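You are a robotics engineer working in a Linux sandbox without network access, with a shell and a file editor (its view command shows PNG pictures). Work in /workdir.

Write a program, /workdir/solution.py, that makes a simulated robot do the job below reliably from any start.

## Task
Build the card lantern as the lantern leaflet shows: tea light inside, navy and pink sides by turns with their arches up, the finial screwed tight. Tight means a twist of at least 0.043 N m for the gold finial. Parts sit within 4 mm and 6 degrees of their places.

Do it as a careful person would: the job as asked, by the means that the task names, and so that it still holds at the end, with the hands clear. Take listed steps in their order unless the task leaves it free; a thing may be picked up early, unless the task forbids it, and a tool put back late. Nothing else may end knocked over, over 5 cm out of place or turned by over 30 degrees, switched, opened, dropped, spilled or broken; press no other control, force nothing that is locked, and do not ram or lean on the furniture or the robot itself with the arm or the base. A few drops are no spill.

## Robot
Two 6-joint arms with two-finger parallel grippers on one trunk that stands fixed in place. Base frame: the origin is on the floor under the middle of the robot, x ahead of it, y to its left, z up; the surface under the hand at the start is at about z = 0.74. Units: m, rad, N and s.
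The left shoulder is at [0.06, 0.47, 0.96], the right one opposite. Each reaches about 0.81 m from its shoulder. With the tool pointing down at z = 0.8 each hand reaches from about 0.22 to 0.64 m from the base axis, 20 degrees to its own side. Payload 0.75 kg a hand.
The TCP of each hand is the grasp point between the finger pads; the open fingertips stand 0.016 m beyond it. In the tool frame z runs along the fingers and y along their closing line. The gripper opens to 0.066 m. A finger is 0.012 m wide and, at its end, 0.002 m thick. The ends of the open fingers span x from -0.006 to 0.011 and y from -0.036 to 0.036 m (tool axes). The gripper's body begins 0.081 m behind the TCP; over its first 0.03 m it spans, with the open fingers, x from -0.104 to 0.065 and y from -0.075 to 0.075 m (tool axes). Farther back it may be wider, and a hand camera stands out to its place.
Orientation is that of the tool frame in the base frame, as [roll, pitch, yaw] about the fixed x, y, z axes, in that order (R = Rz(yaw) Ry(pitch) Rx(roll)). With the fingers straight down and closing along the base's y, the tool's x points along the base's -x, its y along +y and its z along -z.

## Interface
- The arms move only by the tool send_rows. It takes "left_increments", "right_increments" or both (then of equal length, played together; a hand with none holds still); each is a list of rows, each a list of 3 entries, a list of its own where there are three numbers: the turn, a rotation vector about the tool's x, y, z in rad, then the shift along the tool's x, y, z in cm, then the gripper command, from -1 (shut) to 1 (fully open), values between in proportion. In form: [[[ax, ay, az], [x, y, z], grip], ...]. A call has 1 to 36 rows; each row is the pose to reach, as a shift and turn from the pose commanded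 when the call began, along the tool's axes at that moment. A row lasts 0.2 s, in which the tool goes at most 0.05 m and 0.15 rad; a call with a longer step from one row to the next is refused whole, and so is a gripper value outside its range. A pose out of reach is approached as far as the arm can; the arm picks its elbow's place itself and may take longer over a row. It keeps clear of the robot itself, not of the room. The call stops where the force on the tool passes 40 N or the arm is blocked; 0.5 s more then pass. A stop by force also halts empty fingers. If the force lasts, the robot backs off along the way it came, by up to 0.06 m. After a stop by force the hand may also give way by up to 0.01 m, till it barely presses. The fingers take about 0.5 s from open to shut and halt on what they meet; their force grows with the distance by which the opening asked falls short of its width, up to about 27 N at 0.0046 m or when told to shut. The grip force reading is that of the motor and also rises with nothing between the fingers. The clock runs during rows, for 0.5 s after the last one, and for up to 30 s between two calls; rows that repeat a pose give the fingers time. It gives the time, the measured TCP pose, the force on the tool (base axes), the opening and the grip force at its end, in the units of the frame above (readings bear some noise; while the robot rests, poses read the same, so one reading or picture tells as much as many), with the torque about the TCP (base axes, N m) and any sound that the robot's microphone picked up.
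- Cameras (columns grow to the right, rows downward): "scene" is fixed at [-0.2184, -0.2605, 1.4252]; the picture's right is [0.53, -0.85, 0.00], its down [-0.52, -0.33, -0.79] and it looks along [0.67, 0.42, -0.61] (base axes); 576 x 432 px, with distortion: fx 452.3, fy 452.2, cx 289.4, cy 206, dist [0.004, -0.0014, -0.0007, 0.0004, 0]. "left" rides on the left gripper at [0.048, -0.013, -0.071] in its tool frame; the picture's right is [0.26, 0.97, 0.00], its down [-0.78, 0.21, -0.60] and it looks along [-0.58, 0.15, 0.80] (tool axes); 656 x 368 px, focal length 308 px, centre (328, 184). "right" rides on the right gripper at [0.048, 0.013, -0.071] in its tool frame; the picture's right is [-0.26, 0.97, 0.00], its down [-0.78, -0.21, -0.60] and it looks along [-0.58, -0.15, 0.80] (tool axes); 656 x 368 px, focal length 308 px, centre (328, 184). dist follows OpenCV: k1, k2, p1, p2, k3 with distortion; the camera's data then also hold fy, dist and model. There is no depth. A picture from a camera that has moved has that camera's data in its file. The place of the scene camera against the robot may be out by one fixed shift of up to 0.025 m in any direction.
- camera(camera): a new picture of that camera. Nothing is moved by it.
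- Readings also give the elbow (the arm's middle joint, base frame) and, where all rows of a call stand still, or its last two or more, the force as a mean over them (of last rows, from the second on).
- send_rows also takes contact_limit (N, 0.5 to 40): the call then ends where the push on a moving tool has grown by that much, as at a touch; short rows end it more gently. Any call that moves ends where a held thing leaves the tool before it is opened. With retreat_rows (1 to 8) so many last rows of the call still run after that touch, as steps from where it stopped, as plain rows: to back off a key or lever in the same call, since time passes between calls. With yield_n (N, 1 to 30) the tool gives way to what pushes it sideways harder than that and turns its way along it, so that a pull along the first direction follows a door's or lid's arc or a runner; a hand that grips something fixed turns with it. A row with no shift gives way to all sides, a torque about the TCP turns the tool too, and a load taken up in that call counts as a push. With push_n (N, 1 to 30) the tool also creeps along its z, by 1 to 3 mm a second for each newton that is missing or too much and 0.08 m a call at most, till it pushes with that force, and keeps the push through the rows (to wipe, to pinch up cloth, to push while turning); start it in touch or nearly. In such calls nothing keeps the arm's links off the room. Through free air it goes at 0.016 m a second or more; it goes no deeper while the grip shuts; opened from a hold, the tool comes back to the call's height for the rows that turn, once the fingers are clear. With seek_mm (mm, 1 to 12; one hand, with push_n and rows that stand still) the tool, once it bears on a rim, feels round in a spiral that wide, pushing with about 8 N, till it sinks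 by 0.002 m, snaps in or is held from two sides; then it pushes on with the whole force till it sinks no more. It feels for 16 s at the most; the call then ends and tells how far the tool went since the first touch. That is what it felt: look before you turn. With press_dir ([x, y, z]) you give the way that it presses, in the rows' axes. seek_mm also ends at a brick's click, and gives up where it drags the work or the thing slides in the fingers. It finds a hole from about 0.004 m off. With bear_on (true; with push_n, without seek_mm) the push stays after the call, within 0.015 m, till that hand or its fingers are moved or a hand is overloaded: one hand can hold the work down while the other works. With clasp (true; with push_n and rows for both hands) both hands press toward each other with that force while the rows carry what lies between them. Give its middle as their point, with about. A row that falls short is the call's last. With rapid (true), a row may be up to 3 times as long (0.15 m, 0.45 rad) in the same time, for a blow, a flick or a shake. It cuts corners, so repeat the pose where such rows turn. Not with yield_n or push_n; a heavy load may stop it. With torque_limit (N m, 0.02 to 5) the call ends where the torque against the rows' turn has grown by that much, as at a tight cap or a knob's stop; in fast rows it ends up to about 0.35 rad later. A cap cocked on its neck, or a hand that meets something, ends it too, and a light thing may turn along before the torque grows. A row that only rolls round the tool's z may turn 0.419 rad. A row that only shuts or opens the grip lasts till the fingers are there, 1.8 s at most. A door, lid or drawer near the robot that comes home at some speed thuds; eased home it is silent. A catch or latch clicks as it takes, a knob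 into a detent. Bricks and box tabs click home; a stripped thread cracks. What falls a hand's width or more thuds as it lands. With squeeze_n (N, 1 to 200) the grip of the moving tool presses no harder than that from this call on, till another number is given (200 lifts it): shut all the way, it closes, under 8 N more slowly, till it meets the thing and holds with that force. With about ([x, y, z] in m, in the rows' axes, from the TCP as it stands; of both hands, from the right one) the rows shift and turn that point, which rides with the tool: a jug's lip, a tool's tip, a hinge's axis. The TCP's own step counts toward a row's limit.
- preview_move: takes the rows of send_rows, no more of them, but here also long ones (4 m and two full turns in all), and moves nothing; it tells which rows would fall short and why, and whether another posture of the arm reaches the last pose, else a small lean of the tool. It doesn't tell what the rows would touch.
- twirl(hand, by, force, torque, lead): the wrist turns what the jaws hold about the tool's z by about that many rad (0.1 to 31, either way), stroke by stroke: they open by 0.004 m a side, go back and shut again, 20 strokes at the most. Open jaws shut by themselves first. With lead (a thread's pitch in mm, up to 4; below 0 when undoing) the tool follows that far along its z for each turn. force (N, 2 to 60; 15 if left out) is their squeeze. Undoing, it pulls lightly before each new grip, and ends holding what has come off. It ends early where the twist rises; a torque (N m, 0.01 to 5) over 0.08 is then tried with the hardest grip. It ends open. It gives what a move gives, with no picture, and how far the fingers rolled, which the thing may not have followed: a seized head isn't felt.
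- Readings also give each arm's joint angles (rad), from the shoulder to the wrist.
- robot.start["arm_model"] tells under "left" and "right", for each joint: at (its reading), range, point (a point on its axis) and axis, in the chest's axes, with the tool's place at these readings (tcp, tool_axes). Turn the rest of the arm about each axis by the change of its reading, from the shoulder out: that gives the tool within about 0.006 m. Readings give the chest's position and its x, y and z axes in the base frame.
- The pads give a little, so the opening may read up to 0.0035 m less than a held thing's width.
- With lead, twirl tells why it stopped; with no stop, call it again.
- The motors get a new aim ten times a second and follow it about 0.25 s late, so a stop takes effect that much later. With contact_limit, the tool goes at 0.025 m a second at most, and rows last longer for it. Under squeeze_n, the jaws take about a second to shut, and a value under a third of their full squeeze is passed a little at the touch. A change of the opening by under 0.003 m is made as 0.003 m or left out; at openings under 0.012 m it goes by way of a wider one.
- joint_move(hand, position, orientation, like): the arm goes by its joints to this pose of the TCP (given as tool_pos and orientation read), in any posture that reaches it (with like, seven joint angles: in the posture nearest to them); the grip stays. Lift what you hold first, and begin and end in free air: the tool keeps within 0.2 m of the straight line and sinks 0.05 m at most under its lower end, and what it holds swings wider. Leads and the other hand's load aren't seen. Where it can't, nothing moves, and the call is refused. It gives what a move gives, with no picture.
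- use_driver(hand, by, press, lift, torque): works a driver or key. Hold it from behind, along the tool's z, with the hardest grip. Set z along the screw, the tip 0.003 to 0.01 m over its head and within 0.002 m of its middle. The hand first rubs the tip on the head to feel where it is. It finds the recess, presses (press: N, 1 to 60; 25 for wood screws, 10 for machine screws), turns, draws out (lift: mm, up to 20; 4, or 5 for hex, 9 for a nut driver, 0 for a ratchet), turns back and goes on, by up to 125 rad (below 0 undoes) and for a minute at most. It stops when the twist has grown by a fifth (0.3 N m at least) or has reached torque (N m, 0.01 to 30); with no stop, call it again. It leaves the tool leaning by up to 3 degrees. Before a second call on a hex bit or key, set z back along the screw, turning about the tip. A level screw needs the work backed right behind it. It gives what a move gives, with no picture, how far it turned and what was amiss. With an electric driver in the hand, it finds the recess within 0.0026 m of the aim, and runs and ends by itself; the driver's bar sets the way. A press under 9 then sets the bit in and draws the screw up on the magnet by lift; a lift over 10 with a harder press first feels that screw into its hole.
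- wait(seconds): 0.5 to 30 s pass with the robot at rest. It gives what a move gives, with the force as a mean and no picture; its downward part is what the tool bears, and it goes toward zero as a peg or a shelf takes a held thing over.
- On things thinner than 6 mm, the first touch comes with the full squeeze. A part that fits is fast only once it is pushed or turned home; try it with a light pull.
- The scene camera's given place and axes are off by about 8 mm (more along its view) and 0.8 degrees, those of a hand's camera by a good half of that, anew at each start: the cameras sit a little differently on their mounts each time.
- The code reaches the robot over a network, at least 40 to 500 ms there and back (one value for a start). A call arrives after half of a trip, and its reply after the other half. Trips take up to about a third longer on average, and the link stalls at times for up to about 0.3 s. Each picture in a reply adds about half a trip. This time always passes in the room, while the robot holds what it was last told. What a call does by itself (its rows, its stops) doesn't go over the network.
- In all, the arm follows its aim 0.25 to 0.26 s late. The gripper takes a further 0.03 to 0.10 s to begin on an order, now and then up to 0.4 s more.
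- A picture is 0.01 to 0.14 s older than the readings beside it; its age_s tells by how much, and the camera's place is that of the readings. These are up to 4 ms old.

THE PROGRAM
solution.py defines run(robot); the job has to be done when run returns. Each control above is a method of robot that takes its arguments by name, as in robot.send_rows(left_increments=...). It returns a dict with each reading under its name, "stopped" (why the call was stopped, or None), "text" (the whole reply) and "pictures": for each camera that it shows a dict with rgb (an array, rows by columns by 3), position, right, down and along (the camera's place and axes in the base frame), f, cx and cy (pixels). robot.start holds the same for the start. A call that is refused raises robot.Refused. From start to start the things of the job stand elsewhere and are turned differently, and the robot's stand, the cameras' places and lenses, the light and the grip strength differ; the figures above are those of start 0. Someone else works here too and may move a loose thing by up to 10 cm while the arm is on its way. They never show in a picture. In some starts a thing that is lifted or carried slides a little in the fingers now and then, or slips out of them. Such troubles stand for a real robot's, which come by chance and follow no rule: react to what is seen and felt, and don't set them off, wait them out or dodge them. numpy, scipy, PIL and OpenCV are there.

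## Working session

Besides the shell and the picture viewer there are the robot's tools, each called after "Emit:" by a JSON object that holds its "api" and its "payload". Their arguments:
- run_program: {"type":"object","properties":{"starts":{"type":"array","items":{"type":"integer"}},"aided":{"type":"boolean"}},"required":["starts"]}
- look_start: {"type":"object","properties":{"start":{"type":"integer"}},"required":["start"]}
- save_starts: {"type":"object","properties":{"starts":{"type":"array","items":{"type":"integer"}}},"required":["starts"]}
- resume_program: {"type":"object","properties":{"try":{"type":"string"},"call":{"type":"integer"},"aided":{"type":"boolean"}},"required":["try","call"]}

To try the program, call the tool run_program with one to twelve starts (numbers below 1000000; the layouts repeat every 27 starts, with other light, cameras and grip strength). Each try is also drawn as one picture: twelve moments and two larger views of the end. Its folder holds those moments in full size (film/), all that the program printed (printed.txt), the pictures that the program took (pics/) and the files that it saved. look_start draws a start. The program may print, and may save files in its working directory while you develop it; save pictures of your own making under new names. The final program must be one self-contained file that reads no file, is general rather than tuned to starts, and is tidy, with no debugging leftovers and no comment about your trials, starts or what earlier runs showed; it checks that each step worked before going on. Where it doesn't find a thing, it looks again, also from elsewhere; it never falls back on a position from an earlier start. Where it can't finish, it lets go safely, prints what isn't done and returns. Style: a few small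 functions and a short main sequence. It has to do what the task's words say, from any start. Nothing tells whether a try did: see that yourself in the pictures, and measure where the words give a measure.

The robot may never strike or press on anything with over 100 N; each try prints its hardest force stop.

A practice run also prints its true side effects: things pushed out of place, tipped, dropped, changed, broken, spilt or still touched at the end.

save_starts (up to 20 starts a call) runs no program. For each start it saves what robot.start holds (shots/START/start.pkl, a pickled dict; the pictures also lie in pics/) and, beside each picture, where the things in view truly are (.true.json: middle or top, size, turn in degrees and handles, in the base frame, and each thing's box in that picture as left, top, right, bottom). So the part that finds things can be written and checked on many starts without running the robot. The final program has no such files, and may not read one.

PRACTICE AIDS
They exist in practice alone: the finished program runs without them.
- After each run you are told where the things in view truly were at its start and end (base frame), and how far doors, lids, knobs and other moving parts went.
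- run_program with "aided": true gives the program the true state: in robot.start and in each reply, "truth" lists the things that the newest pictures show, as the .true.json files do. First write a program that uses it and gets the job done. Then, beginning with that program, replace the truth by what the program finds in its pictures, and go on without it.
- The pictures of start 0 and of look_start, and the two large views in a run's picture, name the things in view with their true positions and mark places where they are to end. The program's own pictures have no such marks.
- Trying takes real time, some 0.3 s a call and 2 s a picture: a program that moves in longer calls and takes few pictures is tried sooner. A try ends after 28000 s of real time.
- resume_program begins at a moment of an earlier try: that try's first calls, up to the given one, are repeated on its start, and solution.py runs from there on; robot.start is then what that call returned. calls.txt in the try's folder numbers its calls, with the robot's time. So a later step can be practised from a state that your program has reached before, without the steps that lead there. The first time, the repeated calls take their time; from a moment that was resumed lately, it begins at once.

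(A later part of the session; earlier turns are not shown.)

```bash
cd /workdir; cat src/1_geometry.py src/2_parts.py src/3_vision.py
```

```text
"""Builds the card lantern with two arms.

Both hand cameras match edge models of the parts, and one Kalman filter keeps
the poses of all things together with the errors of the arms and cameras.
Lengths are in mm, poses are 4 x 4 matrices.
"""
from itertools import product

import cv2
import numpy as np
from scipy.ndimage import gaussian_filter1d
from scipy.spatial.transform import Rotation

EYE = np.eye(4)
DEG = np.pi / 180
RNG = np.random.default_rng(0)


class Trouble(Exception):
    """A step did not work."""


# ---------------------------------------------------------------- geometry

def shift(x=0., y=0., z=0.):
    return np.array([[1, 0, 0, x], [0, 1, 0, y], [0, 0, 1, z], [0, 0, 0, 1.]])


def rx(a):
    c, s = np.cos(a), np.sin(a)
    return np.array([[1, 0, 0, 0], [0, c, -s, 0], [0, s, c, 0], [0, 0, 0, 1]])


def ry(a):
    c, s = np.cos(a), np.sin(a)
    return np.array([[c, 0, s, 0], [0, 1, 0, 0], [-s, 0, c, 0], [0, 0, 0, 1]])


def rz(a):
    c, s = np.cos(a), np.sin(a)
    return np.array([[c, -s, 0, 0], [s, c, 0, 0], [0, 0, 1, 0], [0, 0, 0, 1]])


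def frame(axes, origin):
    u, _, v = np.linalg.svd(axes)
    T = shift(*origin)
    T[:3, :3] = u @ v
    return T


def inv(T):
    out = shift(*(-T[:3, 3] @ T[:3, :3]))
    out[:3, :3] = T[:3, :3].T
    return out


def apply(T, points):
    return np.asarray(points) @ T[:3, :3].T + T[:3, 3]


def twist(v):
    """The pose for a shift v[:3] and a rotation vector v[3:]."""
    T = shift(*v[:3])
    T[:3, :3] = cv2.Rodrigues(np.array(v[3:], float))[0]
    return T


def untwist(T):
    return np.concatenate([T[:3, 3], Rotation.from_matrix(T[:3, :3]).as_rotvec()])


def norm(v):
    return np.linalg.norm(v, axis=-1)


def unit(v):
    return v / (norm(v)[..., None] + 1e-12)


def heading(v):
    return np.arctan2(v[1], v[0]) / DEG


def lever(points):
    """How points move with a small twist: an array of 3 x 6 matrices."""
    axes = np.broadcast_to(np.eye(3), (len(points), 3, 3))
    return np.concatenate([axes, np.cross(axes, points[:, None]).swapaxes(1, 2)], 2)


def ngon(radius, n, phase=0.):
    a = phase * DEG + 2 * np.pi * np.arange(n) / n
    return radius * np.c_[np.cos(a), np.sin(a)]


def hexagon(radius):
    return ngon(radius, 6, 30)


def rect(x0, x1, y0, y1):
    return np.array([[x0, y0], [x1, y0], [x1, y1], [x0, y1]], float)


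def trigon(face, corner):
    """A triangle with cut corners, by the distances of its faces and corner flats."""
    half = (corner - face / 2) / np.sin(60 * DEG)
    return np.vstack([[[face, -half], [face, half]] @ rz(120 * DEG * k)[:2, :2].T for k in range(3)])


class Shape:
    """Edges to find in pictures, and convex solids that hide things or are in the way.

    An edge holds its two ends, the normals of its two faces, whether it shows
    only as an outline, and its slack: how far the real edge may lie off it.
    The solids have points on their edges and core points, which show the colour.
    """

    def __init__(self, colour=None):
        self.colour, self.edges, self.solids = colour, np.zeros((0, 14)), []
        self.points, self.core = np.zeros((0, 3)), np.zeros((0, 3))

    def add(self, a, b, n1, n2, smooth, slack):
        one = np.ones((len(a), 1))
        self.edges = np.r_[self.edges, np.c_[a, b, n1 * one, n2 * one, smooth * one[:, 0], slack * one]]

    def lines(self, corners, T, slack, closed=True):
        """Lines on the face that lies in the x-y plane of T."""
        a = apply(T, np.c_[corners, np.zeros(len(corners))])
        ends = (a, np.roll(a, -1, 0)) if closed else (a[::2], a[1::2])
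        self.add(*ends, T[:3, 2], T[:3, 2], False, slack)
        return self

    def loft(self, sections, T=EYE, slack=None, skip=(), solid=True):
        """A body through sections (outline, height); without slack it has no edges to find."""
        rings = [apply(T, np.c_[p, np.full(len(p), z)]) for p, z in sections]
        ends = [np.roll(r, -1, 0) for r in rings]
        sides = [unit(np.cross(ends[k] - rings[k] + ends[k + 1] - rings[k + 1], rings[k + 1] - rings[k]))
                 for k in range(len(rings) - 1)]
        up = np.tile(T[:3, 2], (len(rings[0]), 1))
        faces = [-up, *sides, up]
        around = [(rings[k], ends[k], faces[k], faces[k + 1]) for k in range(len(rings))]
        along = [(rings[k], rings[k + 1], np.roll(n, 1, 0), n) for k, n in enumerate(sides)]
        for k, (a, b, n1, n2) in enumerate(around + along):
            if slack is not None and k not in skip:
                self.add(a, b, n1, n2, (n1 * n2).sum(1) > 0.9, slack)
            if solid and (k < len(rings) or len(a) < 12):
                steps = np.linspace(0, 1, int(norm(b - a).max() / 6) + 2)[:-1, None, None]
                points = (a + steps * (b - a)).reshape(-1, 3)
                self.points = np.r_[self.points, points]
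                self.core = np.r_[self.core, 0.85 * points[::3] + 0.15 * np.vstack(rings).mean(0)]
        if solid:
            n, p = np.vstack([*sides, -up[0], up[0]]), np.vstack([*rings[:-1], rings[0][0], rings[-1][0]])
            self.solids.append(np.c_[n, -(n * p).sum(1)])
        return self

    def prism(self, outline, z0, z1, T=EYE, slack=None, **kw):
        return self.loft([(outline, z0), (outline, z1)], T, slack, **kw)


class Bulk:
    """The solids of several shapes at their poses."""

    def __init__(self, placed):
        solids = [s @ back for shape, T in placed for back in [inv(T)] for s in shape.solids]
        self.planes = np.vstack(solids).astype('f')
        self.starts = np.cumsum([0] + [len(s) for s in solids[:-1]])
        self.points = np.vstack([apply(T, shape.points) for shape, T in placed])

    def heights(self, points):
        return self.planes[:, :3] @ points.T.astype('f') + self.planes[:, 3:]

    def distance(self, points):
        return np.maximum.reduceat(self.heights(points), self.starts).min(0)

    def gap(self, other):
        def near(a, b):
            close = ((a.points > b.points.min(0) - 40) & (a.points < b.points.max(0) + 40)).all(1)
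            return b.distance(a.points[close]).min(initial=40)
        return min(near(self, other), near(other, self))

    def hides(self, points, eye):
        a, b = self.heights(eye[None]) + 0.3, self.heights(points) + 0.3
        t = a / (a - b + np.float32(1e-9))
        enter = np.maximum.reduceat(np.where(a > 0, np.where(b > 0, 2, t), 0), self.starts)
        leave = np.minimum.reduceat(np.where((a <= 0) & (b > 0), t, 1), self.starts)
        return ((0 < enter) & (enter < leave)).any(0)


# ------------------------------------------------- the kit and the robot's body

GREEN, WOOD, WHITE, NAVY, PINK, GOLD, BLACK = range(7)
PALETTE = np.array([[0, 0, 0], [.32, -.14, .2], [.23, .05, .2], [.13, .55, -.7], [.6, .16, -.4], [.4, -.6, -.35],
                    [.2, .08, -1.2]])
MAT_HEIGHT, PLINTH_TOP, POST_LENGTH, CARD_HEIGHT, BOSS_TOP, STUD_TOP = 750., 18., 121., 100., 52.5, 60.
SOCKETS = [rz((30 + 60 * k) * DEG) @ shift(52) for k in range(6)]
RECESS, CROWN = shift(z=13), shift(z=PLINTH_TOP + CARD_HEIGHT)
SIDES = [rz(60 * k * DEG) @ shift(45.03, 0, PLINTH_TOP) for k in range(6)]
STAND = [shift(x, y) @ rz(np.pi) for x in (17, 75) for y in (160, 212, 264)]
RACK = [shift(x, y) for x in (13, 79) for y in (-130, -206, -282)]
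RING_REST = shift(-117, 205, 9)
MAT = rect(-215, 125, -317, 317)


def plinth_shape():
    s = Shape(WOOD).prism(hexagon(70), 0, PLINTH_TOP, slack=0.05, skip=[0])
    for T in SOCKETS:
        s.lines(trigon(5.8, 8.8), T @ shift(z=PLINTH_TOP), 0.05)
    return s.lines(ngon(19.6, 32), shift(z=PLINTH_TOP), 0.1)


def board_shape():
    """The board with all that is fixed on it; its origin is under the plinth's middle."""
    s = Shape().prism(rect(-1, 93.2, 142, 282), 0, 18, slack=0.2, skip=[0])
    for T in RACK:
        s.prism(rect(-8.5, 8.5, -19, 19), 0, 16, T)
    for y in (-330, 317):
        s.prism(rect(-215, 125, y, y + 13), 0, 14)
    return s.lines([[125, -300], [125, 300], [-215, -300], [-215, 300]], EYE, 1., closed=False)


def post_shape():
    s = Shape().prism(trigon(5.5, 8.5), 0, POST_LENGTH, slack=0.05)
    for k in range(3):
        s.lines([[z, y] for y in (-1.2, 1.2) for z in (0, -POST_LENGTH)],
                rz(120 * DEG * k) @ shift(5.5) @ ry(90 * DEG), 0.1, closed=False)
    return s


def card_shape():
    s = Shape().prism(rect(-1, 1, -23, 23), 0, CARD_HEIGHT, slack=0.05)
    s.edges[:, 12] = True
    window = np.r_[[[-15, 11], [15, 11]], ngon(15, 16)[:9] + [0, 72]]
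    for face in (90, 270):
        s.lines(window, rz(face * DEG) @ rx(90 * DEG) @ shift(z=0.8), 0.15)
    return s


def ring_shape():
    s = Shape(WOOD).prism(hexagon(68), 0, 7, slack=0.05, solid=False).lines(hexagon(34), shift(z=7), 0.05)
    for k, T in enumerate(SOCKETS):
        s.lines(trigon(6.07, 9.07), T @ shift(z=7), 0.05)
        s.prism(np.array([[29.4, -17], [58.9, -34], [58.9, 34], [29.4, 17]]), 0, 7, rz(60 * DEG * k))
    return s


def roof_shape():
    s = Shape(NAVY).loft([(hexagon(70.8), 6.9), (hexagon(70.8), 8.8), (hexagon(14.9), 38.7)], slack=0.15, skip=[2, 3, 4])
    s.prism(hexagon(14.9), 38.7, BOSS_TOP, slack=0.1).prism(ngon(2.9, 12), BOSS_TOP, STUD_TOP, slack=0.2)
    for k in range(6):
        s.lines([[x, y] for y in (-1, 1) for x in (2, 61)], rz((30 + 60 * k) * DEG) @ shift(14.9, 0, 39) @ ry(28.1 * DEG),
                0.3, closed=False)
    return s.prism(hexagon(33), 0, 6.9)


def tea_light_shape():
    return Shape(WHITE).prism(ngon(18.5, 32), 0, 17.5, slack=0.2).prism(ngon(4, 6), 17.5, 36)


def finial_shape():
    profile = (9.2, 3.6), (11, 7.5), (11, 14.3), (9.05, 19.2), (4.8, 21.3), (0.5, 22.1)
    s = Shape(GOLD).loft([(ngon(r, 20), z) for r, z in profile], slack=0.15, skip=[5])
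    return s.prism(ngon(7.8, 20), 0, 3.6, slack=0.15, skip=[1])


def finger_shape(side):
    base, knee, tip = [(rect(x0, x1, *sorted([0, thick * side])), z)
                       for x0, x1, thick, z in ((-27, 27, 28, -80), (-20, 21, 24, -40), (-1.7, 8.7, 2, 16))]
    return Shape().loft([base, knee]).loft([knee, tip])


def tips_shape():
    s = Shape()
    for side in (1, -1):
        s.loft([(rect(-11.6, 15.2, *sorted([35.5 * side, 46.9 * side])), -15),
                (rect(-1.5, 8.5, *sorted([33 * side, 34.6 * side])), 16)], slack=0.4, skip=[0])
    s.edges[:, 12] = True
    return s


BOARD, PLINTH, POST, CARD, RING = board_shape(), plinth_shape(), post_shape(), card_shape(), ring_shape()
ROOF, TEA_LIGHT, FINIAL = roof_shape(), tea_light_shape(), finial_shape()
ROOM = Shape().prism(rect(-260, 400, -600, 700), -60, 0).loft(
    [(rect(185, 400, -500, 600), 0), (rect(260, 400, -500, 600), 350)])
ROOM.points = ROOM.points[:1]

FINGERS, OPEN_TIPS = {1: finger_shape(1), -1: finger_shape(-1)}, tips_shape()
PALM = Shape().prism(rect(-22, 22, -75, 75), -108, -75).prism(rect(-30, 24, -28, 28), -225, -80)
PALM.prism(rect(-104, -25, -32, 32), -137, -92).prism(rect(20, 65, -25, 25), -97, -74)
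LINK = Shape().prism(rect(-30, 30, -35, 35), -20, 300)
HAND_CAMERA = {side: frame([[.25573 * s, -.77551, -.57722], [.96675, .20508 * s, .15277 * s], [0, -.59709, .80217]],
                           [48.12, -12.72 * s, -70.74]) for side, s in (('left', 1), ('right', -1))}


def hand_parts(tool, opening):
    return [(PALM, tool), *[(finger, tool @ shift(y=side * opening / 2)) for side, finger in FINGERS.items()]]


class Chain:
    """The kinematics of one arm."""

    LOW = np.array([-3., -1.8, 0.35, -3., -1.8, -3.])
    HIGH = np.array([3., 1.21, 3., 3., 2.15, 3.])
    SOFTNESS = np.array([7, 7, 4, 30, 9, 50])
    ELBOW, FOREARM, HAND = np.array([59.55, 0, 300]), 300., 199.7

    def __init__(self, shoulder):
        self.shoulder = shoulder

    def links(self, q):
        upper = shift(*self.shoulder) @ rz(q[0]) @ ry(q[1])
        fore = upper @ shift(*self.ELBOW) @ ry(q[2])
        return upper, fore, fore @ shift(z=self.FOREARM) @ rz(q[3]) @ ry(q[4]) @ rz(q[5]) @ shift(z=self.HAND)

    def tool(self, q):
        return self.links(q)[2]

    def solve(self, T, near):
        """The joint angles for a tool pose that are nearest to `near`, or None."""
        w = T[:3, 3] - self.HAND * T[:3, 2] - self.shoulder
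        a, b, lean = norm(self.ELBOW), self.FOREARM, np.arctan2(self.ELBOW[0], self.ELBOW[2])
        cos = (w @ w - a * a - b * b) / (2 * a * b)
        if cos > 1:
            return None
        bend, pan = np.arccos(max(cos, -1)), np.arctan2(w[1], w[0])
        rise = np.arctan2(np.hypot(w[0], w[1]), w[2]) - np.arctan2(b * np.sin(bend), a + b * np.cos(bend))
        M = (rz(pan) @ ry(rise + bend)).T @ T
        q = np.array([pan, rise - lean, bend + lean, np.arctan2(M[1, 2], M[0, 2]),
                      np.arccos(np.clip(M[2, 2], -1, 1)), np.arctan2(M[2, 1], -M[2, 0])])
        both = (np.array([q, q * [1, 1, 1, 1, -1, 1] + [0, 0, 0, np.pi, 0, np.pi]]) + np.pi) % (2 * np.pi) - np.pi
        return both[np.abs(both - near).sum(1).argmin()]

    def sag(self, q):
        """How far gravity pulls each joint off its command."""
        elbow = (self.ELBOW[0] * np.cos(q[1]) + self.ELBOW[2] * np.sin(q[1])) / 1000
        s, c = np.sin(q[1] + q[2]), np.cos(q[1] + q[2])
        hand = s * np.cos(q[4]) + c * np.cos(q[3]) * np.sin(q[4])
        fore = 3.31 * s + 0.74 * hand
        roll = -0.74 * s * np.sin(q[3]) * np.sin(q[4])
        pitch = 0.74 * (c * np.sin(q[4]) + s * np.cos(q[3]) * np.cos(q[4]))
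        return np.array([0, 3.05 * (fore + 19.1 * elbow), 1.75 * fore, 20 * roll, 2 + 4 * pitch, 0]) / 1000


# ------------------------------------------------------------------ estimation

class World:
    """A Kalman filter over the poses of the things and the errors of the arms and cameras."""

    def __init__(self):
        self.x, self.P = np.zeros(0), np.zeros((0, 0))
        self.things, self.arms, self.board, self.plinth, self.plan = [], [], None, None, None

    def states(self, sigmas):
        index = len(self.x) + np.arange(len(sigmas))
        self.x, self.P = np.pad(self.x, (0, len(index))), np.pad(self.P, (0, len(index)))
        self.loosen(index, sigmas)
        return index

    def loosen(self, index, sigmas, keep=0.):
        """Forgets all but the share `keep` of these states and adds the doubt `sigmas`."""
        self.P = self.P.copy()
        self.x[index] *= keep
        self.P[index] *= keep
        self.P[:, index] *= keep
        self.P[index, index] += np.square(sigmas)

    def relative(self, a, b):
        """The pose of b in a, and how it changes with the states."""
        A, B = a.pose(self.x), b.pose(self.x)
        T, J = inv(A) @ B, np.zeros((6, len(self.x)))
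        in_a, in_b = set(a.depends()), set(b.depends())
        for i in in_a | in_b:
            x = self.x.copy()
            x[i] += 1e-5
            D = inv(T) @ inv(a.pose(x) if i in in_a else A) @ (b.pose(x) if i in in_b else B) / 1e-5
            J[:, i] = *D[:3, 3], D[2, 1], D[0, 2], D[1, 0]
        return T, J

    def covariance(self, a, b):
        J = self.relative(a, b)[1]
        return J @ self.P @ J.T
< truncated lines 380-434 >
...posts and sides stand in holders."""
        return self.parent is self.world.board and self.shape not in (POST, CARD)

    def put_back(self):
        """Takes it to be where it was picked up."""
        self.attach(*self.source, doubt([1, 1, 0.5], [1, 1.5, 2]))

    def leeway(self):
        """The states by which it can slide, in the fingers or on the board, and how far."""
        if self.loose():
            return self.index, doubt([7, 7, 0], [0, 0, 6])
        return next(((arm.pads.index, doubt([5, 0.2, 5], [1, 6, 1])) for arm in self.world.arms if arm.held is self), None)

    def turn(self, R):
        """Turns the thing's frame by one of its symmetries."""
        world, A = self.world, np.kron(np.eye(2), R[:3, :3].T)
        self.rest, world.x[self.index] = self.rest @ R, A @ world.x[self.index]
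        world.P[self.index] = A @ world.P[self.index]
        world.P[:, self.index] = world.P[:, self.index] @ A.T


class Lens:
    """Projects the edges of shapes into a camera's picture."""

    def __init__(self, focal, centre, size):
        self.focal, self.centre, self.size = focal, np.array(centre) - 0.5, np.array(size)

    def project(self, points):
        return self.focal * points[..., :2] / np.maximum(points[..., 2:], 1) + self.centre

    def samples(self, shape, T, step=3.):
        """Points on the edges that face the camera: (edge, point, pixel, normal in the picture)."""
        a, b, n1, n2 = np.split(shape.edges[:, :12], 4, 1)
        view = inv(T)[:3, 3] - (a + b) / 2
        front1, front2 = (view * n1).sum(1) > 0, (view * n2).sum(1) > 0
        A, B = apply(T, a), apply(T, b)
        length = np.clip(norm(self.project(A) - self.project(B)), 1e-3, 600)
        shown = np.where(shape.edges[:, 12] > 0, front1 != front2, front1 | front2) & (length > 1.5)
        count = shown * np.clip((length - 3) // step, 1, 120 // step).astype(int)
        edge = np.repeat(np.arange(len(a)), count)
        rank = np.arange(len(edge)) - np.repeat(np.cumsum(count) - count, count)
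        t = 0.5 + ((rank + 0.5) / count[edge] - 0.5) * np.maximum(1 - 3 / length[edge], 0)
        points = a[edge] + (b - a)[edge] * t[:, None]
        seen = apply(T, points)
        pixels = self.project(seen)
        along = unit(self.project(seen + 1e-3 * (B - A)[edge]) - pixels)
        keep = (seen[:, 2] > 20) & (pixels > 4).all(1) & (pixels < self.size - 5).all(1)
        return edge[keep], points[keep], pixels[keep], along[keep, ::-1] * [-1, 1]

    def flow(self, T, points):
        """How the pixels of points move with a small twist of their thing."""
        p = apply(T, points)
        slope = np.concatenate([np.broadcast_to(np.eye(2), (len(p), 2, 2)), -p[:, :2, None] / p[:, 2:, None]], 2)
        return self.focal / p[:, 2:, None] * slope @ T[:3, :3] @ lever(points)

    def visible(self, shape, T, others, step=3.):
        """The samples that neither the shape itself nor `others` (in the camera's frame) hide."""
        found = self.samples(shape, T, step)
        points, eye = apply(T, found[1]), np.zeros(3)
        keep = ~Bulk([(shape, T)]).hides(points, eye)
        keep[keep] = ~others.hides(points[keep], eye)
        return [v[keep] for v in found]

    def slack(self, shape, T, edge, points):
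        """How many pixels the real edges may lie off these samples."""
        return shape.edges[edge, 13] * self.focal / apply(T, points)[:, 2]

    def weights(self, shape, T, edge, points, pixels, normals):
        """The weight of each sample: none where edges crowd, and little for each of many on one edge."""
        apart = pixels[:, None] - pixels
        across, along = (apart * normals[:, None]).sum(2), (apart * normals[:, None, ::-1] * [1, -1]).sum(2)
        crowded = ((np.abs(across) < 2.2) & (np.abs(along) < 2) & (np.abs(normals @ normals.T) > 0.98)
                   & (edge[:, None] != edge)).any(1)
        bias = 0.1 ** 2 + self.slack(shape, T, edge, points) ** 2
        return np.where(crowded, 0.03, 1) / (0.2 ** 2 + bias * np.bincount(edge)[edge])


def colours(rgb):
    """Names the colour of each pixel; the palette holds log(r / g), log(b / g) and log(g) against the mat's."""
    r, g, b = np.log(cv2.GaussianBlur(rgb, (0, 0), 0.8) + 6).transpose(2, 0, 1)
    tint, mat = np.dstack([r - g, b - g, g]), (2 * g - r - b > 0.15) & (r - b < 0.2) & (g > 4)
    tint -= np.median(tint[mat], 0) if mat.sum() > 2000 else (-0.15, -0.1, 4.9)
    return norm((tint[:, :, None] - PALETTE) * [1, 1, 0.2]).argmin(2)


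class Picture:
    """One picture, in which the things' edges are found and their poses measured."""

    def __init__(self, camera, data):
        rgb, focal, centre = np.ascontiguousarray(data['rgb']), data['f'], (data['cx'], data['cy'])
        if 'dist' in data:
            given = np.array([[focal, 0, centre[0]], [0, data['fy'], centre[1]], [0, 0, 1]])
            wanted = np.array([[focal, 0, centre[0]], [0, focal, centre[1]], [0, 0, 1]])
            rgb = cv2.undistort(rgb, given, np.array(data['dist']), None, wanted)
        self.camera, self.world, self.rgb = camera, camera.world, rgb.astype('f')
        self.lens = Lens(focal, centre, rgb.shape[1::-1])
        self.linear = 200 * (self.rgb / 200) ** 2.2
        soft = cv2.GaussianBlur(self.rgb, (0, 0), 0.8)
        gx, gy = cv2.Sobel(soft, -1, 1, 0) / 8, cv2.Sobel(soft, -1, 0, 1) / 8
        xx, xy, yy = (gx * gx).sum(2), (gx * gy).sum(2), (gy * gy).sum(2)
        strength, angle = np.sqrt(xx + yy), np.arctan2(2 * xy, xx - yy)
        strength = strength ** 2 / (strength ** 2 + 7 ** 2)
        self.oriented = np.dstack([strength * np.exp(4 * np.cos(angle - k * np.pi / 4) - 4) for k in range(8)]).astype('f')
        self.blurred, self.colours = {}, np.pad(colours(self.rgb), 1, constant_values=BLACK)

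    def pixels(self, points):
        """The rows and columns of points in the padded map of colours."""
        u = np.clip(self.lens.project(apply(inv(self.camera.pose()), points)) + 1.5, 0, self.lens.size + 1).astype(int)
        return u[..., 1], u[..., 0]

    def shows(self, thing):
        """The colours where the thing should be in view."""
        points = apply(thing.pose(), thing.shape.core)
        found = self.colours[self.pixels(points)]
        return found[(found != BLACK) & ~self.others(thing).hides(apply(inv(self.camera.pose()), points), np.zeros(3))]

    def lacks(self, thing):
        """Whether bare mat shows where the thing should be."""
        found = self.shows(thing)
        return len(found) > 10 and np.mean(found == GREEN) > 0.15

    def locate(self):
        """The pose of the board at which its green mat and wooden plinth fit the colours best."""
        places = np.mgrid[0:1000:4, -800:800:4, MAT_HEIGHT:MAT_HEIGHT + 1][..., 0].transpose(1, 2, 0)
        seen, found = self.colours[self.pixels(places)], []
        for yaw in np.arange(-30, 31, 2) * DEG:
            pattern = np.full((201, 201), -1, 'f')
            for outline, value in ((MAT, 1), (hexagon(70), -1)):
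                cv2.fillConvexPoly(pattern, (outline @ rz(-yaw)[:2, :2] / 4 + 100.5)[:, ::-1].astype('i'), value)
            score = cv2.filter2D((seen == GREEN).astype('f') - (seen == WOOD), -1, pattern, borderType=cv2.BORDER_CONSTANT)
            found.append((score.max(), shift(*places.reshape(-1, 3)[score.argmax()]) @ rz(yaw)))
        return max(found, key=lambda f: f[0])[1]

    def spot(self, thing):
        """Searches the mat for a patch of the thing's colour and size and measures it there; tells whether it did."""
        world, board, shape, free = self.world, self.world.board, thing.shape, self.colours.astype('uint8')
        if shape.colour is None:
            return False
        for other, T in world.placed([thing, board]):
            cv2.fillConvexPoly(free, cv2.convexHull(np.c_[self.pixels(apply(T, other.points))[::-1]].astype('i')), BLACK)
        size = norm(shape.points[:, :2]).max()
        places = np.mgrid[-225:126:4, -310:311:4, 0:1].reshape(3, -1).T
        core, rim = [free[self.pixels(apply(board.pose(), places[:, None] + p))]
                     for p in (shape.core[::2], np.c_[ngon(size + 5, 24), np.full(24, 8)])]
        score = (np.where(core == shape.colour, 1, -0.5 * (core != BLACK)).mean(1)
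                 + 0.4 * np.where(rim == GREEN, 1, -1 * (rim == shape.colour)).mean(1))
        trace(' spot', thing.name, '%.2f' % score.max(), places[score.argmax()])
        before = thing.parent, thing.rest, world.x.copy(), world.P
        if score.max() > 0.7:
            thing.attach(board, shift(*places[score.argmax()]), doubt([4 + size / 10] * 2 + [0.2], [0.2, 0.2, 17]))
            if self.measure(thing, 0.55):
                return True
        thing.parent, thing.rest, world.x, world.P = before
        return False

    def evidence(self, pixels, normals, blur):
        """How much of an edge of the right direction lies near these pixels."""
        if blur not in self.blurred:
            near = cv2.GaussianBlur(self.oriented, (0, 0), blur)
            self.blurred[blur] = np.pad(np.sqrt(near * (0.6 + blur) / 1.6), ((1, 1), (1, 1), (0, 0)))
        way = np.round(np.arctan2(normals[:, 1], normals[:, 0]) * 8 / np.pi).astype(int) % 8
        u = np.clip(pixels + 1.5, 0, self.lens.size + 1).astype(int)
        return self.blurred[blur][u[..., 1], u[..., 0], way]

    def offsets(self, pixels, normals, reach):
        """How far along each normal the nearest clear edge lies; nan where there is none."""
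        s = np.arange(-reach - 2, reach + 2.1, 0.5)
        line = pixels[:, None] + normals[:, None] * s[:, None]
        side = normals[:, None, ::-1] * [1, -1]
        profile = sum(cv2.remap(self.linear, (line + k * side).astype('f'), None, cv2.INTER_CUBIC) for k in (-1, 0, 1)) / 3
        g = 2 * norm(gaussian_filter1d(profile, 1.2, axis=1, order=1))
        contrast = (g / np.sqrt(np.maximum(norm(profile), 4)))[:, 1:-1]
        a, b, c = g[:, :-2], g[:, 1:-1], g[:, 2:]
        at = s[1:-1] + 0.25 * np.clip((a - c) / np.minimum(a - 2 * b + c, -1e-6), -2, 2)
        score = ((b > a) & (b >= c) & (contrast > 0.3) & (np.abs(at) <= reach)) \
            * np.sqrt(np.minimum(contrast, 2)) * np.exp(-(at / reach) ** 2)
        best = score.argmax(1)[:, None]
        return np.where(score.max(1) > 0, np.take_along_axis(at, best, 1)[:, 0], np.nan)

    def search(self, shape, T, S, others):
        """Likely poses within the doubt S round T, by annealing a swarm on the edge evidence."""
        _, points, pixels, normals = self.lens.visible(shape, T, others)
        if len(points) < 12:
            return []
        some = RNG.permutation(len(points))[:250]
        points, normals, root = points[some], normals[some], np.linalg.cholesky(S + 1e-12 * np.eye(6))
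        _, spread, axes = np.linalg.svd((normals[:, None] @ self.lens.flow(T, points))[:, 0] @ root, full_matrices=False)
        spread, root = spread / np.sqrt(len(points)), root @ axes.T
        if norm(spread) < 0.7:
            return [T]
        swarm = RNG.normal(size=(1500, 6)) * 1.3
        for blur in [b for b in (8, 8, 4, 4, 2, 2) if b < 0.6 * norm(spread)] + [1, 1, 0.5]:
            moves = swarm @ root.T
            turned = points.astype('f') @ (T[:3, :3] @ Rotation.from_rotvec(moves[:, 3:]).as_matrix()).swapaxes(1, 2).astype('f')
            pixels = self.lens.project(turned + apply(T, moves[:, :3])[:, None].astype('f'))
            score = self.evidence(pixels, normals, blur).mean(1) - 0.003 * (swarm ** 2).sum(1)
            best = swarm[np.argsort(-score)[:50]]
            jitter = RNG.normal(size=(1000, 6)) * np.minimum(0.6 * blur / (spread + 1e-9), 0.5)
            swarm = np.r_[best, np.tile(best, (20, 1)) + jitter]
        picks = [best[0]]
        for pick in [np.zeros(6), *best]:
            if len(picks) < 4 and min(norm((pick - p) * spread) for p in picks) > 1.5:
                picks.append(pick)
        return [T @ twist(root @ p) for p in picks]

    def refine(self, shape, T, expected, S, others):
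        """Fits the edges closely: (share of them found, less for a far pose; pose; curvature and slope of the likelihood)."""
        stiff = np.linalg.inv(S + 1e-12 * np.eye(6))
        for reach in (3.5, 2.5, 2):
            edge, points, pixels, normals = self.lens.visible(shape, T, others)
            if len(points) < 12:
                return 0, T, None, None
            found, slack = self.offsets(pixels, normals, reach), self.lens.slack(shape, T, edge, points)
            weight = self.lens.weights(shape, T, edge, points, pixels, normals) * np.isfinite(found)
            aims = pixels + np.nan_to_num(found)[:, None] * normals
            for _ in range(3):
                miss = ((aims - self.lens.project(apply(T, points))) * normals).sum(1)
                J = (normals[:, None] @ self.lens.flow(T, points))[:, 0]
                WJ = J.T * weight / (1 + (miss / np.hypot(0.3 * reach - 0.25, slack)) ** 2)
                step = np.linalg.solve(WJ @ J + stiff, WJ @ miss + stiff @ untwist(inv(T) @ expected))
                T = T @ twist(step)
        good = np.isfinite(found) * np.exp(-(miss / np.hypot(0.8, slack / 2)) ** 2)
        off = untwist(inv(expected) @ T)
        return good.mean() - 0.002 * off @ stiff @ off, T, WJ @ J, WJ @ (miss - J @ step)

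    def others(self, thing):
        placed = self.world.placed([thing]) + [part for arm in self.world.arms for part in arm.parts()]
        back = inv(self.camera.pose())
        return Bulk([(shape, back @ T) for shape, T in placed])

    def fit(self, node, shape, others):
        T, J = self.world.relative(self.camera, node)
        S = J @ self.world.P @ J.T
        fits = [self.refine(shape, start, T, S, others) for start in self.search(shape, T, S, others)]
        share, *fit = max(fits, key=lambda f: f[0], default=[0])
        trace('fit', self, node, share, T, S, fit)
        return share, fit

    def fingertips(self):
        """Measures by the open fingertips how the camera sits on its hand."""
        share, fit = self.fit(self.camera.parent, OPEN_TIPS, Bulk([(LINK, shift(z=-1000))]))
        if share > 0.65:
            self.world.fuse(self.camera, self.camera.parent, *fit)

    def measure(self, thing, least=0.5, slid=True):
        """Measures the thing's pose, also if it has slid unnoticed; tells whether it was seen."""
        if thing.parent is None and thing is not self.world.board:
            return False
        world, others = self.world, self.others(thing)
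        share, fit = self.fit(thing, thing.shape, others)
        if slid and 0 < share < 0.75 and thing.leeway():
            before = world.P
            world.loosen(*thing.leeway(), 1)
            wider = self.fit(thing, thing.shape, others)
            if wider[0] > max(share + 0.1, least + 0.1):
                share, fit = wider
            else:
                world.P = before
        if share >= least:
            world.fuse(self.camera, thing, *fit)
        return share >= least
```

```bash
cd /workdir; sed -n 36,100p src/3_vision.py; cat src/4_arm.py src/5_plan.py
```

```text
    def covariance(self, a, b):
        J = self.relative(a, b)[1]
        return J @ self.P @ J.T

    def gain(self, J, H, P):
        return P @ J.T @ np.linalg.inv(np.eye(6) + H @ J @ P @ J.T)

    def fuse(self, a, b, seen, H, pull):
        """Takes in a pose of b in a, with the curvature H and the slope `pull` of its likelihood."""
        prior = self.x
        for _ in range(3):
            T, J = self.relative(a, b)
            K = self.gain(J, H, self.P)
            self.x = prior + K @ (pull + H @ (untwist(inv(T) @ seen) + J @ (self.x - prior)))
        self.P = self.P - K @ H @ J @ self.P
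        self.P = (self.P + self.P.T) / 2

    def named(self, name, parent=None):
        return [t for t in self.things if t.name == name and parent in (None, t.parent)]

    def placed(self, without=()):
        return [(t.shape, t.pose()) for t in self.things if t not in without and (t.parent or t is self.board)]


def doubt(mm, degrees):
    return np.r_[np.broadcast_to(mm, 3), np.broadcast_to(degrees, 3) * DEG]


class Node:
    """A frame with an uncertain pose in its parent's frame."""

    def __init__(self, world, parent, rest, sigmas):
        self.world, self.parent, self.rest, self.index = world, parent, rest, world.states(sigmas)

    def depends(self):
        return [*self.index, *(self.parent.depends() if self.parent else [])]

    def local(self, x=None):
        return self.rest @ twist((self.world.x if x is None else x)[self.index])

    def pose(self, x=None):
        return (self.parent.pose(x) if self.parent else EYE) @ self.local(x)

    def attach(self, parent, rest, sigmas):
        self.parent, self.rest = parent, rest
        self.world.loosen(self.index, sigmas)


class Thing(Node):
    """A part of the kit. It has no parent while its place is not known."""

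    def __init__(self, world, name, shape, parent=None, rest=EYE, sigmas=np.zeros(6)):
        super().__init__(world, parent, rest, sigmas)
        self.name, self.shape, self.source = name, shape, (parent, rest)
        world.things.append(self)

    def loose(self):
        """Whether it lies free on the board; the posts and sides stand in holders."""
        return self.parent is self.world.board and self.shape not in (POST, CARD)

    def put_back(self):
        """Takes it to be where it was picked up."""
        self.attach(*self.source, doubt([1, 1, 0.5], [1, 1.5, 2]))


# ------------------------------------------------------------------------ arms

class Arm(Node):
    """One arm. As a node it is the true tool frame, which lies off the readings."""

    def __init__(self, world, robot, side):
        super().__init__(world, None, EYE, doubt(0.5, 0.12))
        self.robot, self.side, self.sign = robot, side, 1 if side == 'left' else -1
        self.chain = Chain(1000 * np.array(robot.start['chest position']) + [60, 470 * self.sign, 0])
        self.offset, self.flex = world.states(np.array([1.5, 1.5, 1.5, 3.5, 2, 2]) * DEG), world.states([1.] * 4)
        self.camera = Node(world, self, HAND_CAMERA[side], doubt([3, 3, 6], 0.5))
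        self.pads = Node(world, self, EYE, doubt(0, 0))
        self.q, self.held, self.exact = None, None, False
        self.way, self.trim = np.ones(6), np.zeros((2, 6))
        self.read(robot.start)
        self.command, self.grip = self.chain.tool(self.q - self.chain.sag(self.q)), self.opening / 33 - 1
        world.arms.append(self)

    def read(self, reply):
        turn = Rotation.from_euler('xyz', reply[self.side + '_orientation']).as_matrix()
        rough = np.array(reply[self.side + '_joint angles'])[[0, 1, 3, 4, 5, 6]] * self.mirror()
        q = self.chain.solve(frame(turn, 1000 * np.array(reply[self.side + '_tool_pos'])), rough)
        q = rough if q is None or np.abs(q - rough).max() > 0.03 else q
        if self.q is not None:
            keep = np.exp(-0.005 - norm(q - self.q))
            self.world.loosen(self.index, doubt(0.5, 0.12) * np.sqrt(1 - keep ** 2), keep)
        self.q, self.opening = q, 1000 * reply[self.side + '_opening']

    def mirror(self):
        return np.array([-self.sign, 1, 1, -self.sign, 1, -self.sign])

    def depends(self):
        return [*self.index, *self.offset, *self.flex]

    def error(self, q, x):
        return x[self.offset] + self.chain.sag(q) * [0, *x[self.flex], 0]

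    def pose(self, x=None, q=None):
        x, q = self.world.x if x is None else x, self.q if q is None else q
        return self.chain.tool(q + self.error(q, x)) @ self.local(x)

    def parts(self, q=None, opening=None):
        q = self.q if q is None else q
        upper, fore, tool = self.chain.links(q + self.error(q, self.world.x))
        return hand_parts(tool @ self.local(), self.opening if opening is None else opening) + [(LINK, upper), (LINK, fore)]

    def reach(self, T, near=None):
        """The readings at which the tool truly is at T, or None."""
        q = self.chain.solve(T @ inv(self.local()), np.array([0, 0, 0, 0, 1, 0]) if near is None else near)
        if q is None:
            return None
        q = q - self.error(q, self.world.x)
        return q if (q > Chain.LOW).all() and (q < Chain.HIGH).all() else None

    def line(self, start, end, near, step=8.):
        """Joint angles along the straight way between two tool poses, or None."""
        move, path = untwist(inv(start) @ end), [near]
        count = int(max(norm(move[:3]) / step, norm(move[3:]) / 0.06)) + 1
        for k in range(1, count + 1):
            q = self.reach(start @ twist(move * k / count), path[-1])
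            if q is None or np.abs(q - path[-1]).max() > 0.45:
                return None
            path.append(q)
        return path[1:]

    def take(self, reply):
        for arm in self.world.arms:
            arm.read(reply)
        trace('reply', self, reply)
        return reply

    def send(self, commands):
        """Plays commanded tool poses as rows."""
        poses = [self.command]
        for T in commands:
            start, move = poses[-1], untwist(inv(poses[-1]) @ T)
            count = int(max(norm(move[:3]) / 48, norm(move[3:]) / 0.149)) + 1
            poses += [start @ twist(move * (k + 1) / count) for k in range(count)]
        for k in range(1, len(poses), 36):
            moves = [untwist(inv(self.command) @ T).round(7) for T in poses[k:k + 36]]
            rows = [[m[3:].tolist(), (m[:3] / 10).tolist(), float(self.grip)] for m in moves]
            reply = self.take(self.robot.send_rows(**{self.side + '_increments': rows}))
            self.command = poses[k:k + 36][-1]
            if reply['stopped'] or any('out of reach' in key for key in reply):
                self.command, self.exact = self.chain.tool(self.q - self.chain.sag(self.q)), False
                if reply['stopped']:
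                    raise Trouble(f'the {self.side} arm stopped: {reply["stopped"]}')
                return

    def aim(self, q):
        """The command that takes the arm to q against gravity and friction."""
        sag = self.chain.sag(q)
        friction = np.array([2.5, 8 + 340 * abs(sag[1]), 6, 3, 2.5, 3]) / 1000
        return self.chain.tool(q - sag + self.trim[0] + (friction + self.trim[1]) * self.way)

    def drive(self, path, free=True):
        """Follows joint angles, a row each. In free air, what it misses by trims the next moves."""
        rows, furthest = [], self.q
        for q, ahead in zip(path, [*path[2:], path[-1], path[-1]]):
            back = ((furthest - ahead) * self.way > 0.002) & ((q - furthest) * self.way < 0.002)
            self.way = np.where(back, -self.way, self.way)
            furthest = np.where((q - furthest) * self.way > 0, q, furthest)
            rows.append(self.aim(q))
        trace('drive', self, path, free)
        self.send(rows)
        if free:
            error = np.clip(path[-1] - self.q, -0.02, 0.02)
            self.trim = np.clip(self.trim + [0.35 * error, 0.3 * error * self.way], -0.02, 0.02)

    def go(self, T, step=8., free=True):
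        """Moves the tool straight to T."""
        path = self.line(self.pose(), T, self.q, step)
        if path is None:
            raise Trouble(f'the {self.side} arm cannot reach its aim')
        self.drive(path, free)

    def exert(self, q, point, force):
        """How far to command the joints beyond q for a force (N) at a point of the tool frame."""
        J = np.array([apply(self.chain.tool(q + d), point) - apply(self.chain.tool(q), point) for d in 1e-5 * np.eye(6)])
        return Chain.SOFTNESS * (J @ force) / 10

    def hold(self):
        """The pose of the held thing in the tool frame."""
        return self.pads.local() @ self.held.local()

    def miss(self, T, points):
        return norm(apply(self.pose(), points) - apply(T, points)).max()

    def settle(self, T, within=1.2, points=((0, 0, 0),), tries=4):
        """Moves to T and corrects until the points (tool frame) are that near their places."""
        for _ in range(tries):
            if self.miss(T, points) < within:
                break
            self.go(T)

    def jump(self, q):
        """Goes by the joints, which also makes the commanded pose known again."""
        self.command, self.exact, self.trim = self.chain.tool(q - self.chain.sag(q)), True, 0 * self.trim
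        self.take(self.robot.joint_move(
            hand=self.side, position=(self.command[:3, 3] / 1000).tolist(),
            orientation=Rotation.from_matrix(self.command[:3, :3]).as_euler('xyz').tolist(),
            like=np.insert(q * self.mirror(), 2, 0).tolist()))

    def fingers(self, opening):
        before, self.grip = self.grip, float(np.clip(opening / 33 - 1, -1, 1))
        if self.grip != before:
            self.send([self.command] * 2)

    def picture(self):
        return Picture(self.camera, self.robot.camera(camera=self.side)['pictures'][self.side])


# -------------------------------------------------------------------- planning

def pointing(azimuth, tilt):
    """A tool with a level closing line, leaning from straight down toward an azimuth (degrees)."""
    return rz(azimuth * DEG) @ ry((180 - tilt) * DEG)


def partner(arm):
    return next(a for a in arm.world.arms if a is not arm)


def load(arm, tool):
    return [(arm.held.shape, tool @ arm.hold())] if arm.held else []


def body(arm, q, opening=None):
    return Bulk(arm.parts(q, opening) + load(arm, arm.pose(q=q)))


def surroundings(arm, without=(), other=True):
    """All that the arm must keep clear of."""
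    world, mate = arm.world, partner(arm)
    placed = world.placed([arm.held, *without] + ([] if other else [mate.held]))
    return Bulk(placed + [(ROOM, world.board.pose())] + (mate.parts() if other else []))


def strain(q):
    """How awkward a posture is: a stretched elbow, a straight wrist, joints near their ends."""
    if q is None:
        return np.inf
    over = [q[1] - 1.05, 1.6 - q[2], 0.9 - q[2], 0.7 - q[2], 0.5 - abs(q[4]), q[4] - 1.85, abs(q[3]) - 2, abs(q[5]) - 2]
    return np.maximum(over, 0) ** 2 @ [300, 0.3, 12, 100, 16, 60, 3, 3]


def between(arm, a, b, step):
    count = int(np.abs(b - a) @ [550, 550, 450, 200, 250, 100] / step / 1.5) + 1
    return [a + (b - a) * k / count for k in range(1, count + 1)]


def route(arm, goal, margin=25.):
    """Joint angles to pass on a free way to the goal, or None."""
    room = surroundings(arm)
    ends = [(arm.pose(q=q)[:3, 3], room.gap(body(arm, q))) for q in (arm.q, goal)]

    def free(a, b):
        for q in sorted(between(arm, a, b, 14), key=lambda _: RNG.random()):
            at = arm.pose(q=q)[:3, 3]
            if room.gap(body(arm, q)) < min(margin, *(0.7 * gap - 1 + 0.1 * norm(at - p) for p, gap in ends)):
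                return False
        return True

    def exits(q):
        T, found = arm.pose(q=q), [q]
        back = unit((arm.chain.shoulder - T[:3, 3]) * [1, 1, 0])
        for up, far in ((60, 0), (50, 50), (130, 0), (130, 60), (20, 120), (130, 130), (220, 130)):
            via = arm.reach(shift(*(far * back + [0, 0, up])) @ T, q)
            if via is not None and np.abs(via - q).max() < 1.5 and free(q, via):
                found.append(via)
        return found

    def length(way):
        return np.abs(np.diff(way, axis=0) * [3, 3, 2, 1, 1, 0.5]).max(1).sum()

    if free(arm.q, goal):
        return [goal]
    pairs = sorted(product(exits(arm.q), exits(goal)), key=lambda p: length([arm.q, *p, goal]))
    for middle in ([], [home(arm)]):
        for a, b in pairs:
            way = [a, *middle, b]
            if all(free(p, q) for p, q in zip(way, way[1:])):
                return [q for p, q in zip([arm.q, *way], [*way, goal]) if q is not p]
    return None


def home(arm):
    return arm.reach(shift(330, 330 * arm.sign, 1050) @ pointing(-25 * arm.sign, 15))


def travel(arm, goal, make_room=True):
    """Takes the arm through free air to these joint angles; the other one gives way if it has to."""
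    if goal is None:
        raise Trouble(f'the {arm.side} arm cannot reach its aim')
    if not arm.exact:
        arm.jump(arm.q)
    crowded = Bulk(partner(arm).parts()).gap(body(arm, goal)) < 30
    way = None if crowded and make_room else route(arm, goal)
    if way is None and make_room:
        travel(partner(arm), home(partner(arm)), False)
        way = route(arm, goal)
    if way is None:
        raise Trouble(f'no free way for the {arm.side} arm')
    trace('route', arm, way)
    arm.trim *= 0.3
    path = [q for a, b in zip([arm.q, *way], way) for q in [*between(arm, a, b, 36), b]]
    arm.drive(path[:-1])
    if np.abs(arm.q - goal).max() > 0.3:
        arm.jump(goal)


def information(lens, T, shape, others):
    """What a picture would tell about the pose of a shape at T."""
    found = lens.visible(shape, T, others, 6.)
    if len(found[0]) < 10:
        return np.zeros((6, 6))
    J = (found[3][:, None] @ lens.flow(T, found[1]))[:, 0]
    return J.T * lens.weights(shape, T, *found) @ J


def views(arm, focus, clear):
    """Free postures from which the arm's camera looks at a point."""
    room, camera = surroundings(arm), HAND_CAMERA[arm.side]
    for azimuth, tilt, distance, low in product(range(-100, 101, 20), (-10, 5, 20, 35, 50), (170, 230, 310), (0, 0.35)):
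        ray = distance * unit(np.array([0, -low, 1]))
        T = shift(*focus) @ pointing(azimuth - 30 * arm.sign, tilt) @ shift(*-apply(camera, ray))
        q = arm.reach(T)
        if q is not None and strain(q) < 1.5:
            hand = body(arm, q, 66)
            if room.gap(hand) > 20 and (clear is None or clear.gap(hand) > 20):
                yield q


def station(arms, things, clear=None, elsewhere=False):
    """Takes a free hand to where its camera tells most about these things against the plinth; gives that arm."""
    world, lens = things[0].world, Lens(308, (328, 184), (656, 368))
    focus = np.mean([apply(t.pose(), t.shape.points).mean(0) for t in things], 0)
    targets = [(t, lever(t.shape.points[::5]), world.covariance(world.plinth, t)) for t in things]
    targets.append((world.plinth, lever(apply(inv(world.plinth.pose()), [focus])), np.diag(doubt(1, 0.3) ** 2)))
    rest = {(arm, t): world.placed([t]) + partner(arm).parts() for arm in arms for t, _, _ in targets}

    def outlook(arm, q):
        back, own, spread = inv(arm.pose(q=q) @ arm.camera.local()), arm.parts(q, 66), 0
        for t, L, S in targets:
            H = information(lens, back @ t.pose(), t.shape, Bulk([(s, back @ T) for s, T in rest[arm, t] + own]))
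            spread += np.sqrt(np.einsum('nij,jk,nik->', L, np.linalg.solve(np.eye(6) + S @ H, S), L) / len(L))
        return spread * (1 + 0.1 * norm(q - arm.q) + 0.1 * strain(q))

    places = [(arm, q) for arm in arms for q in views(arm, focus, clear) if not elsewhere or norm(q - arm.q) > 0.5]
    for arm, q in sorted(places, key=lambda place: outlook(*place)):
        if route(arm, q):
            trace('station', arm.side, q, outlook(arm, q))
            travel(arm, q, False)
            arm.fingers(66)
            return arm
    return arms[0]
```

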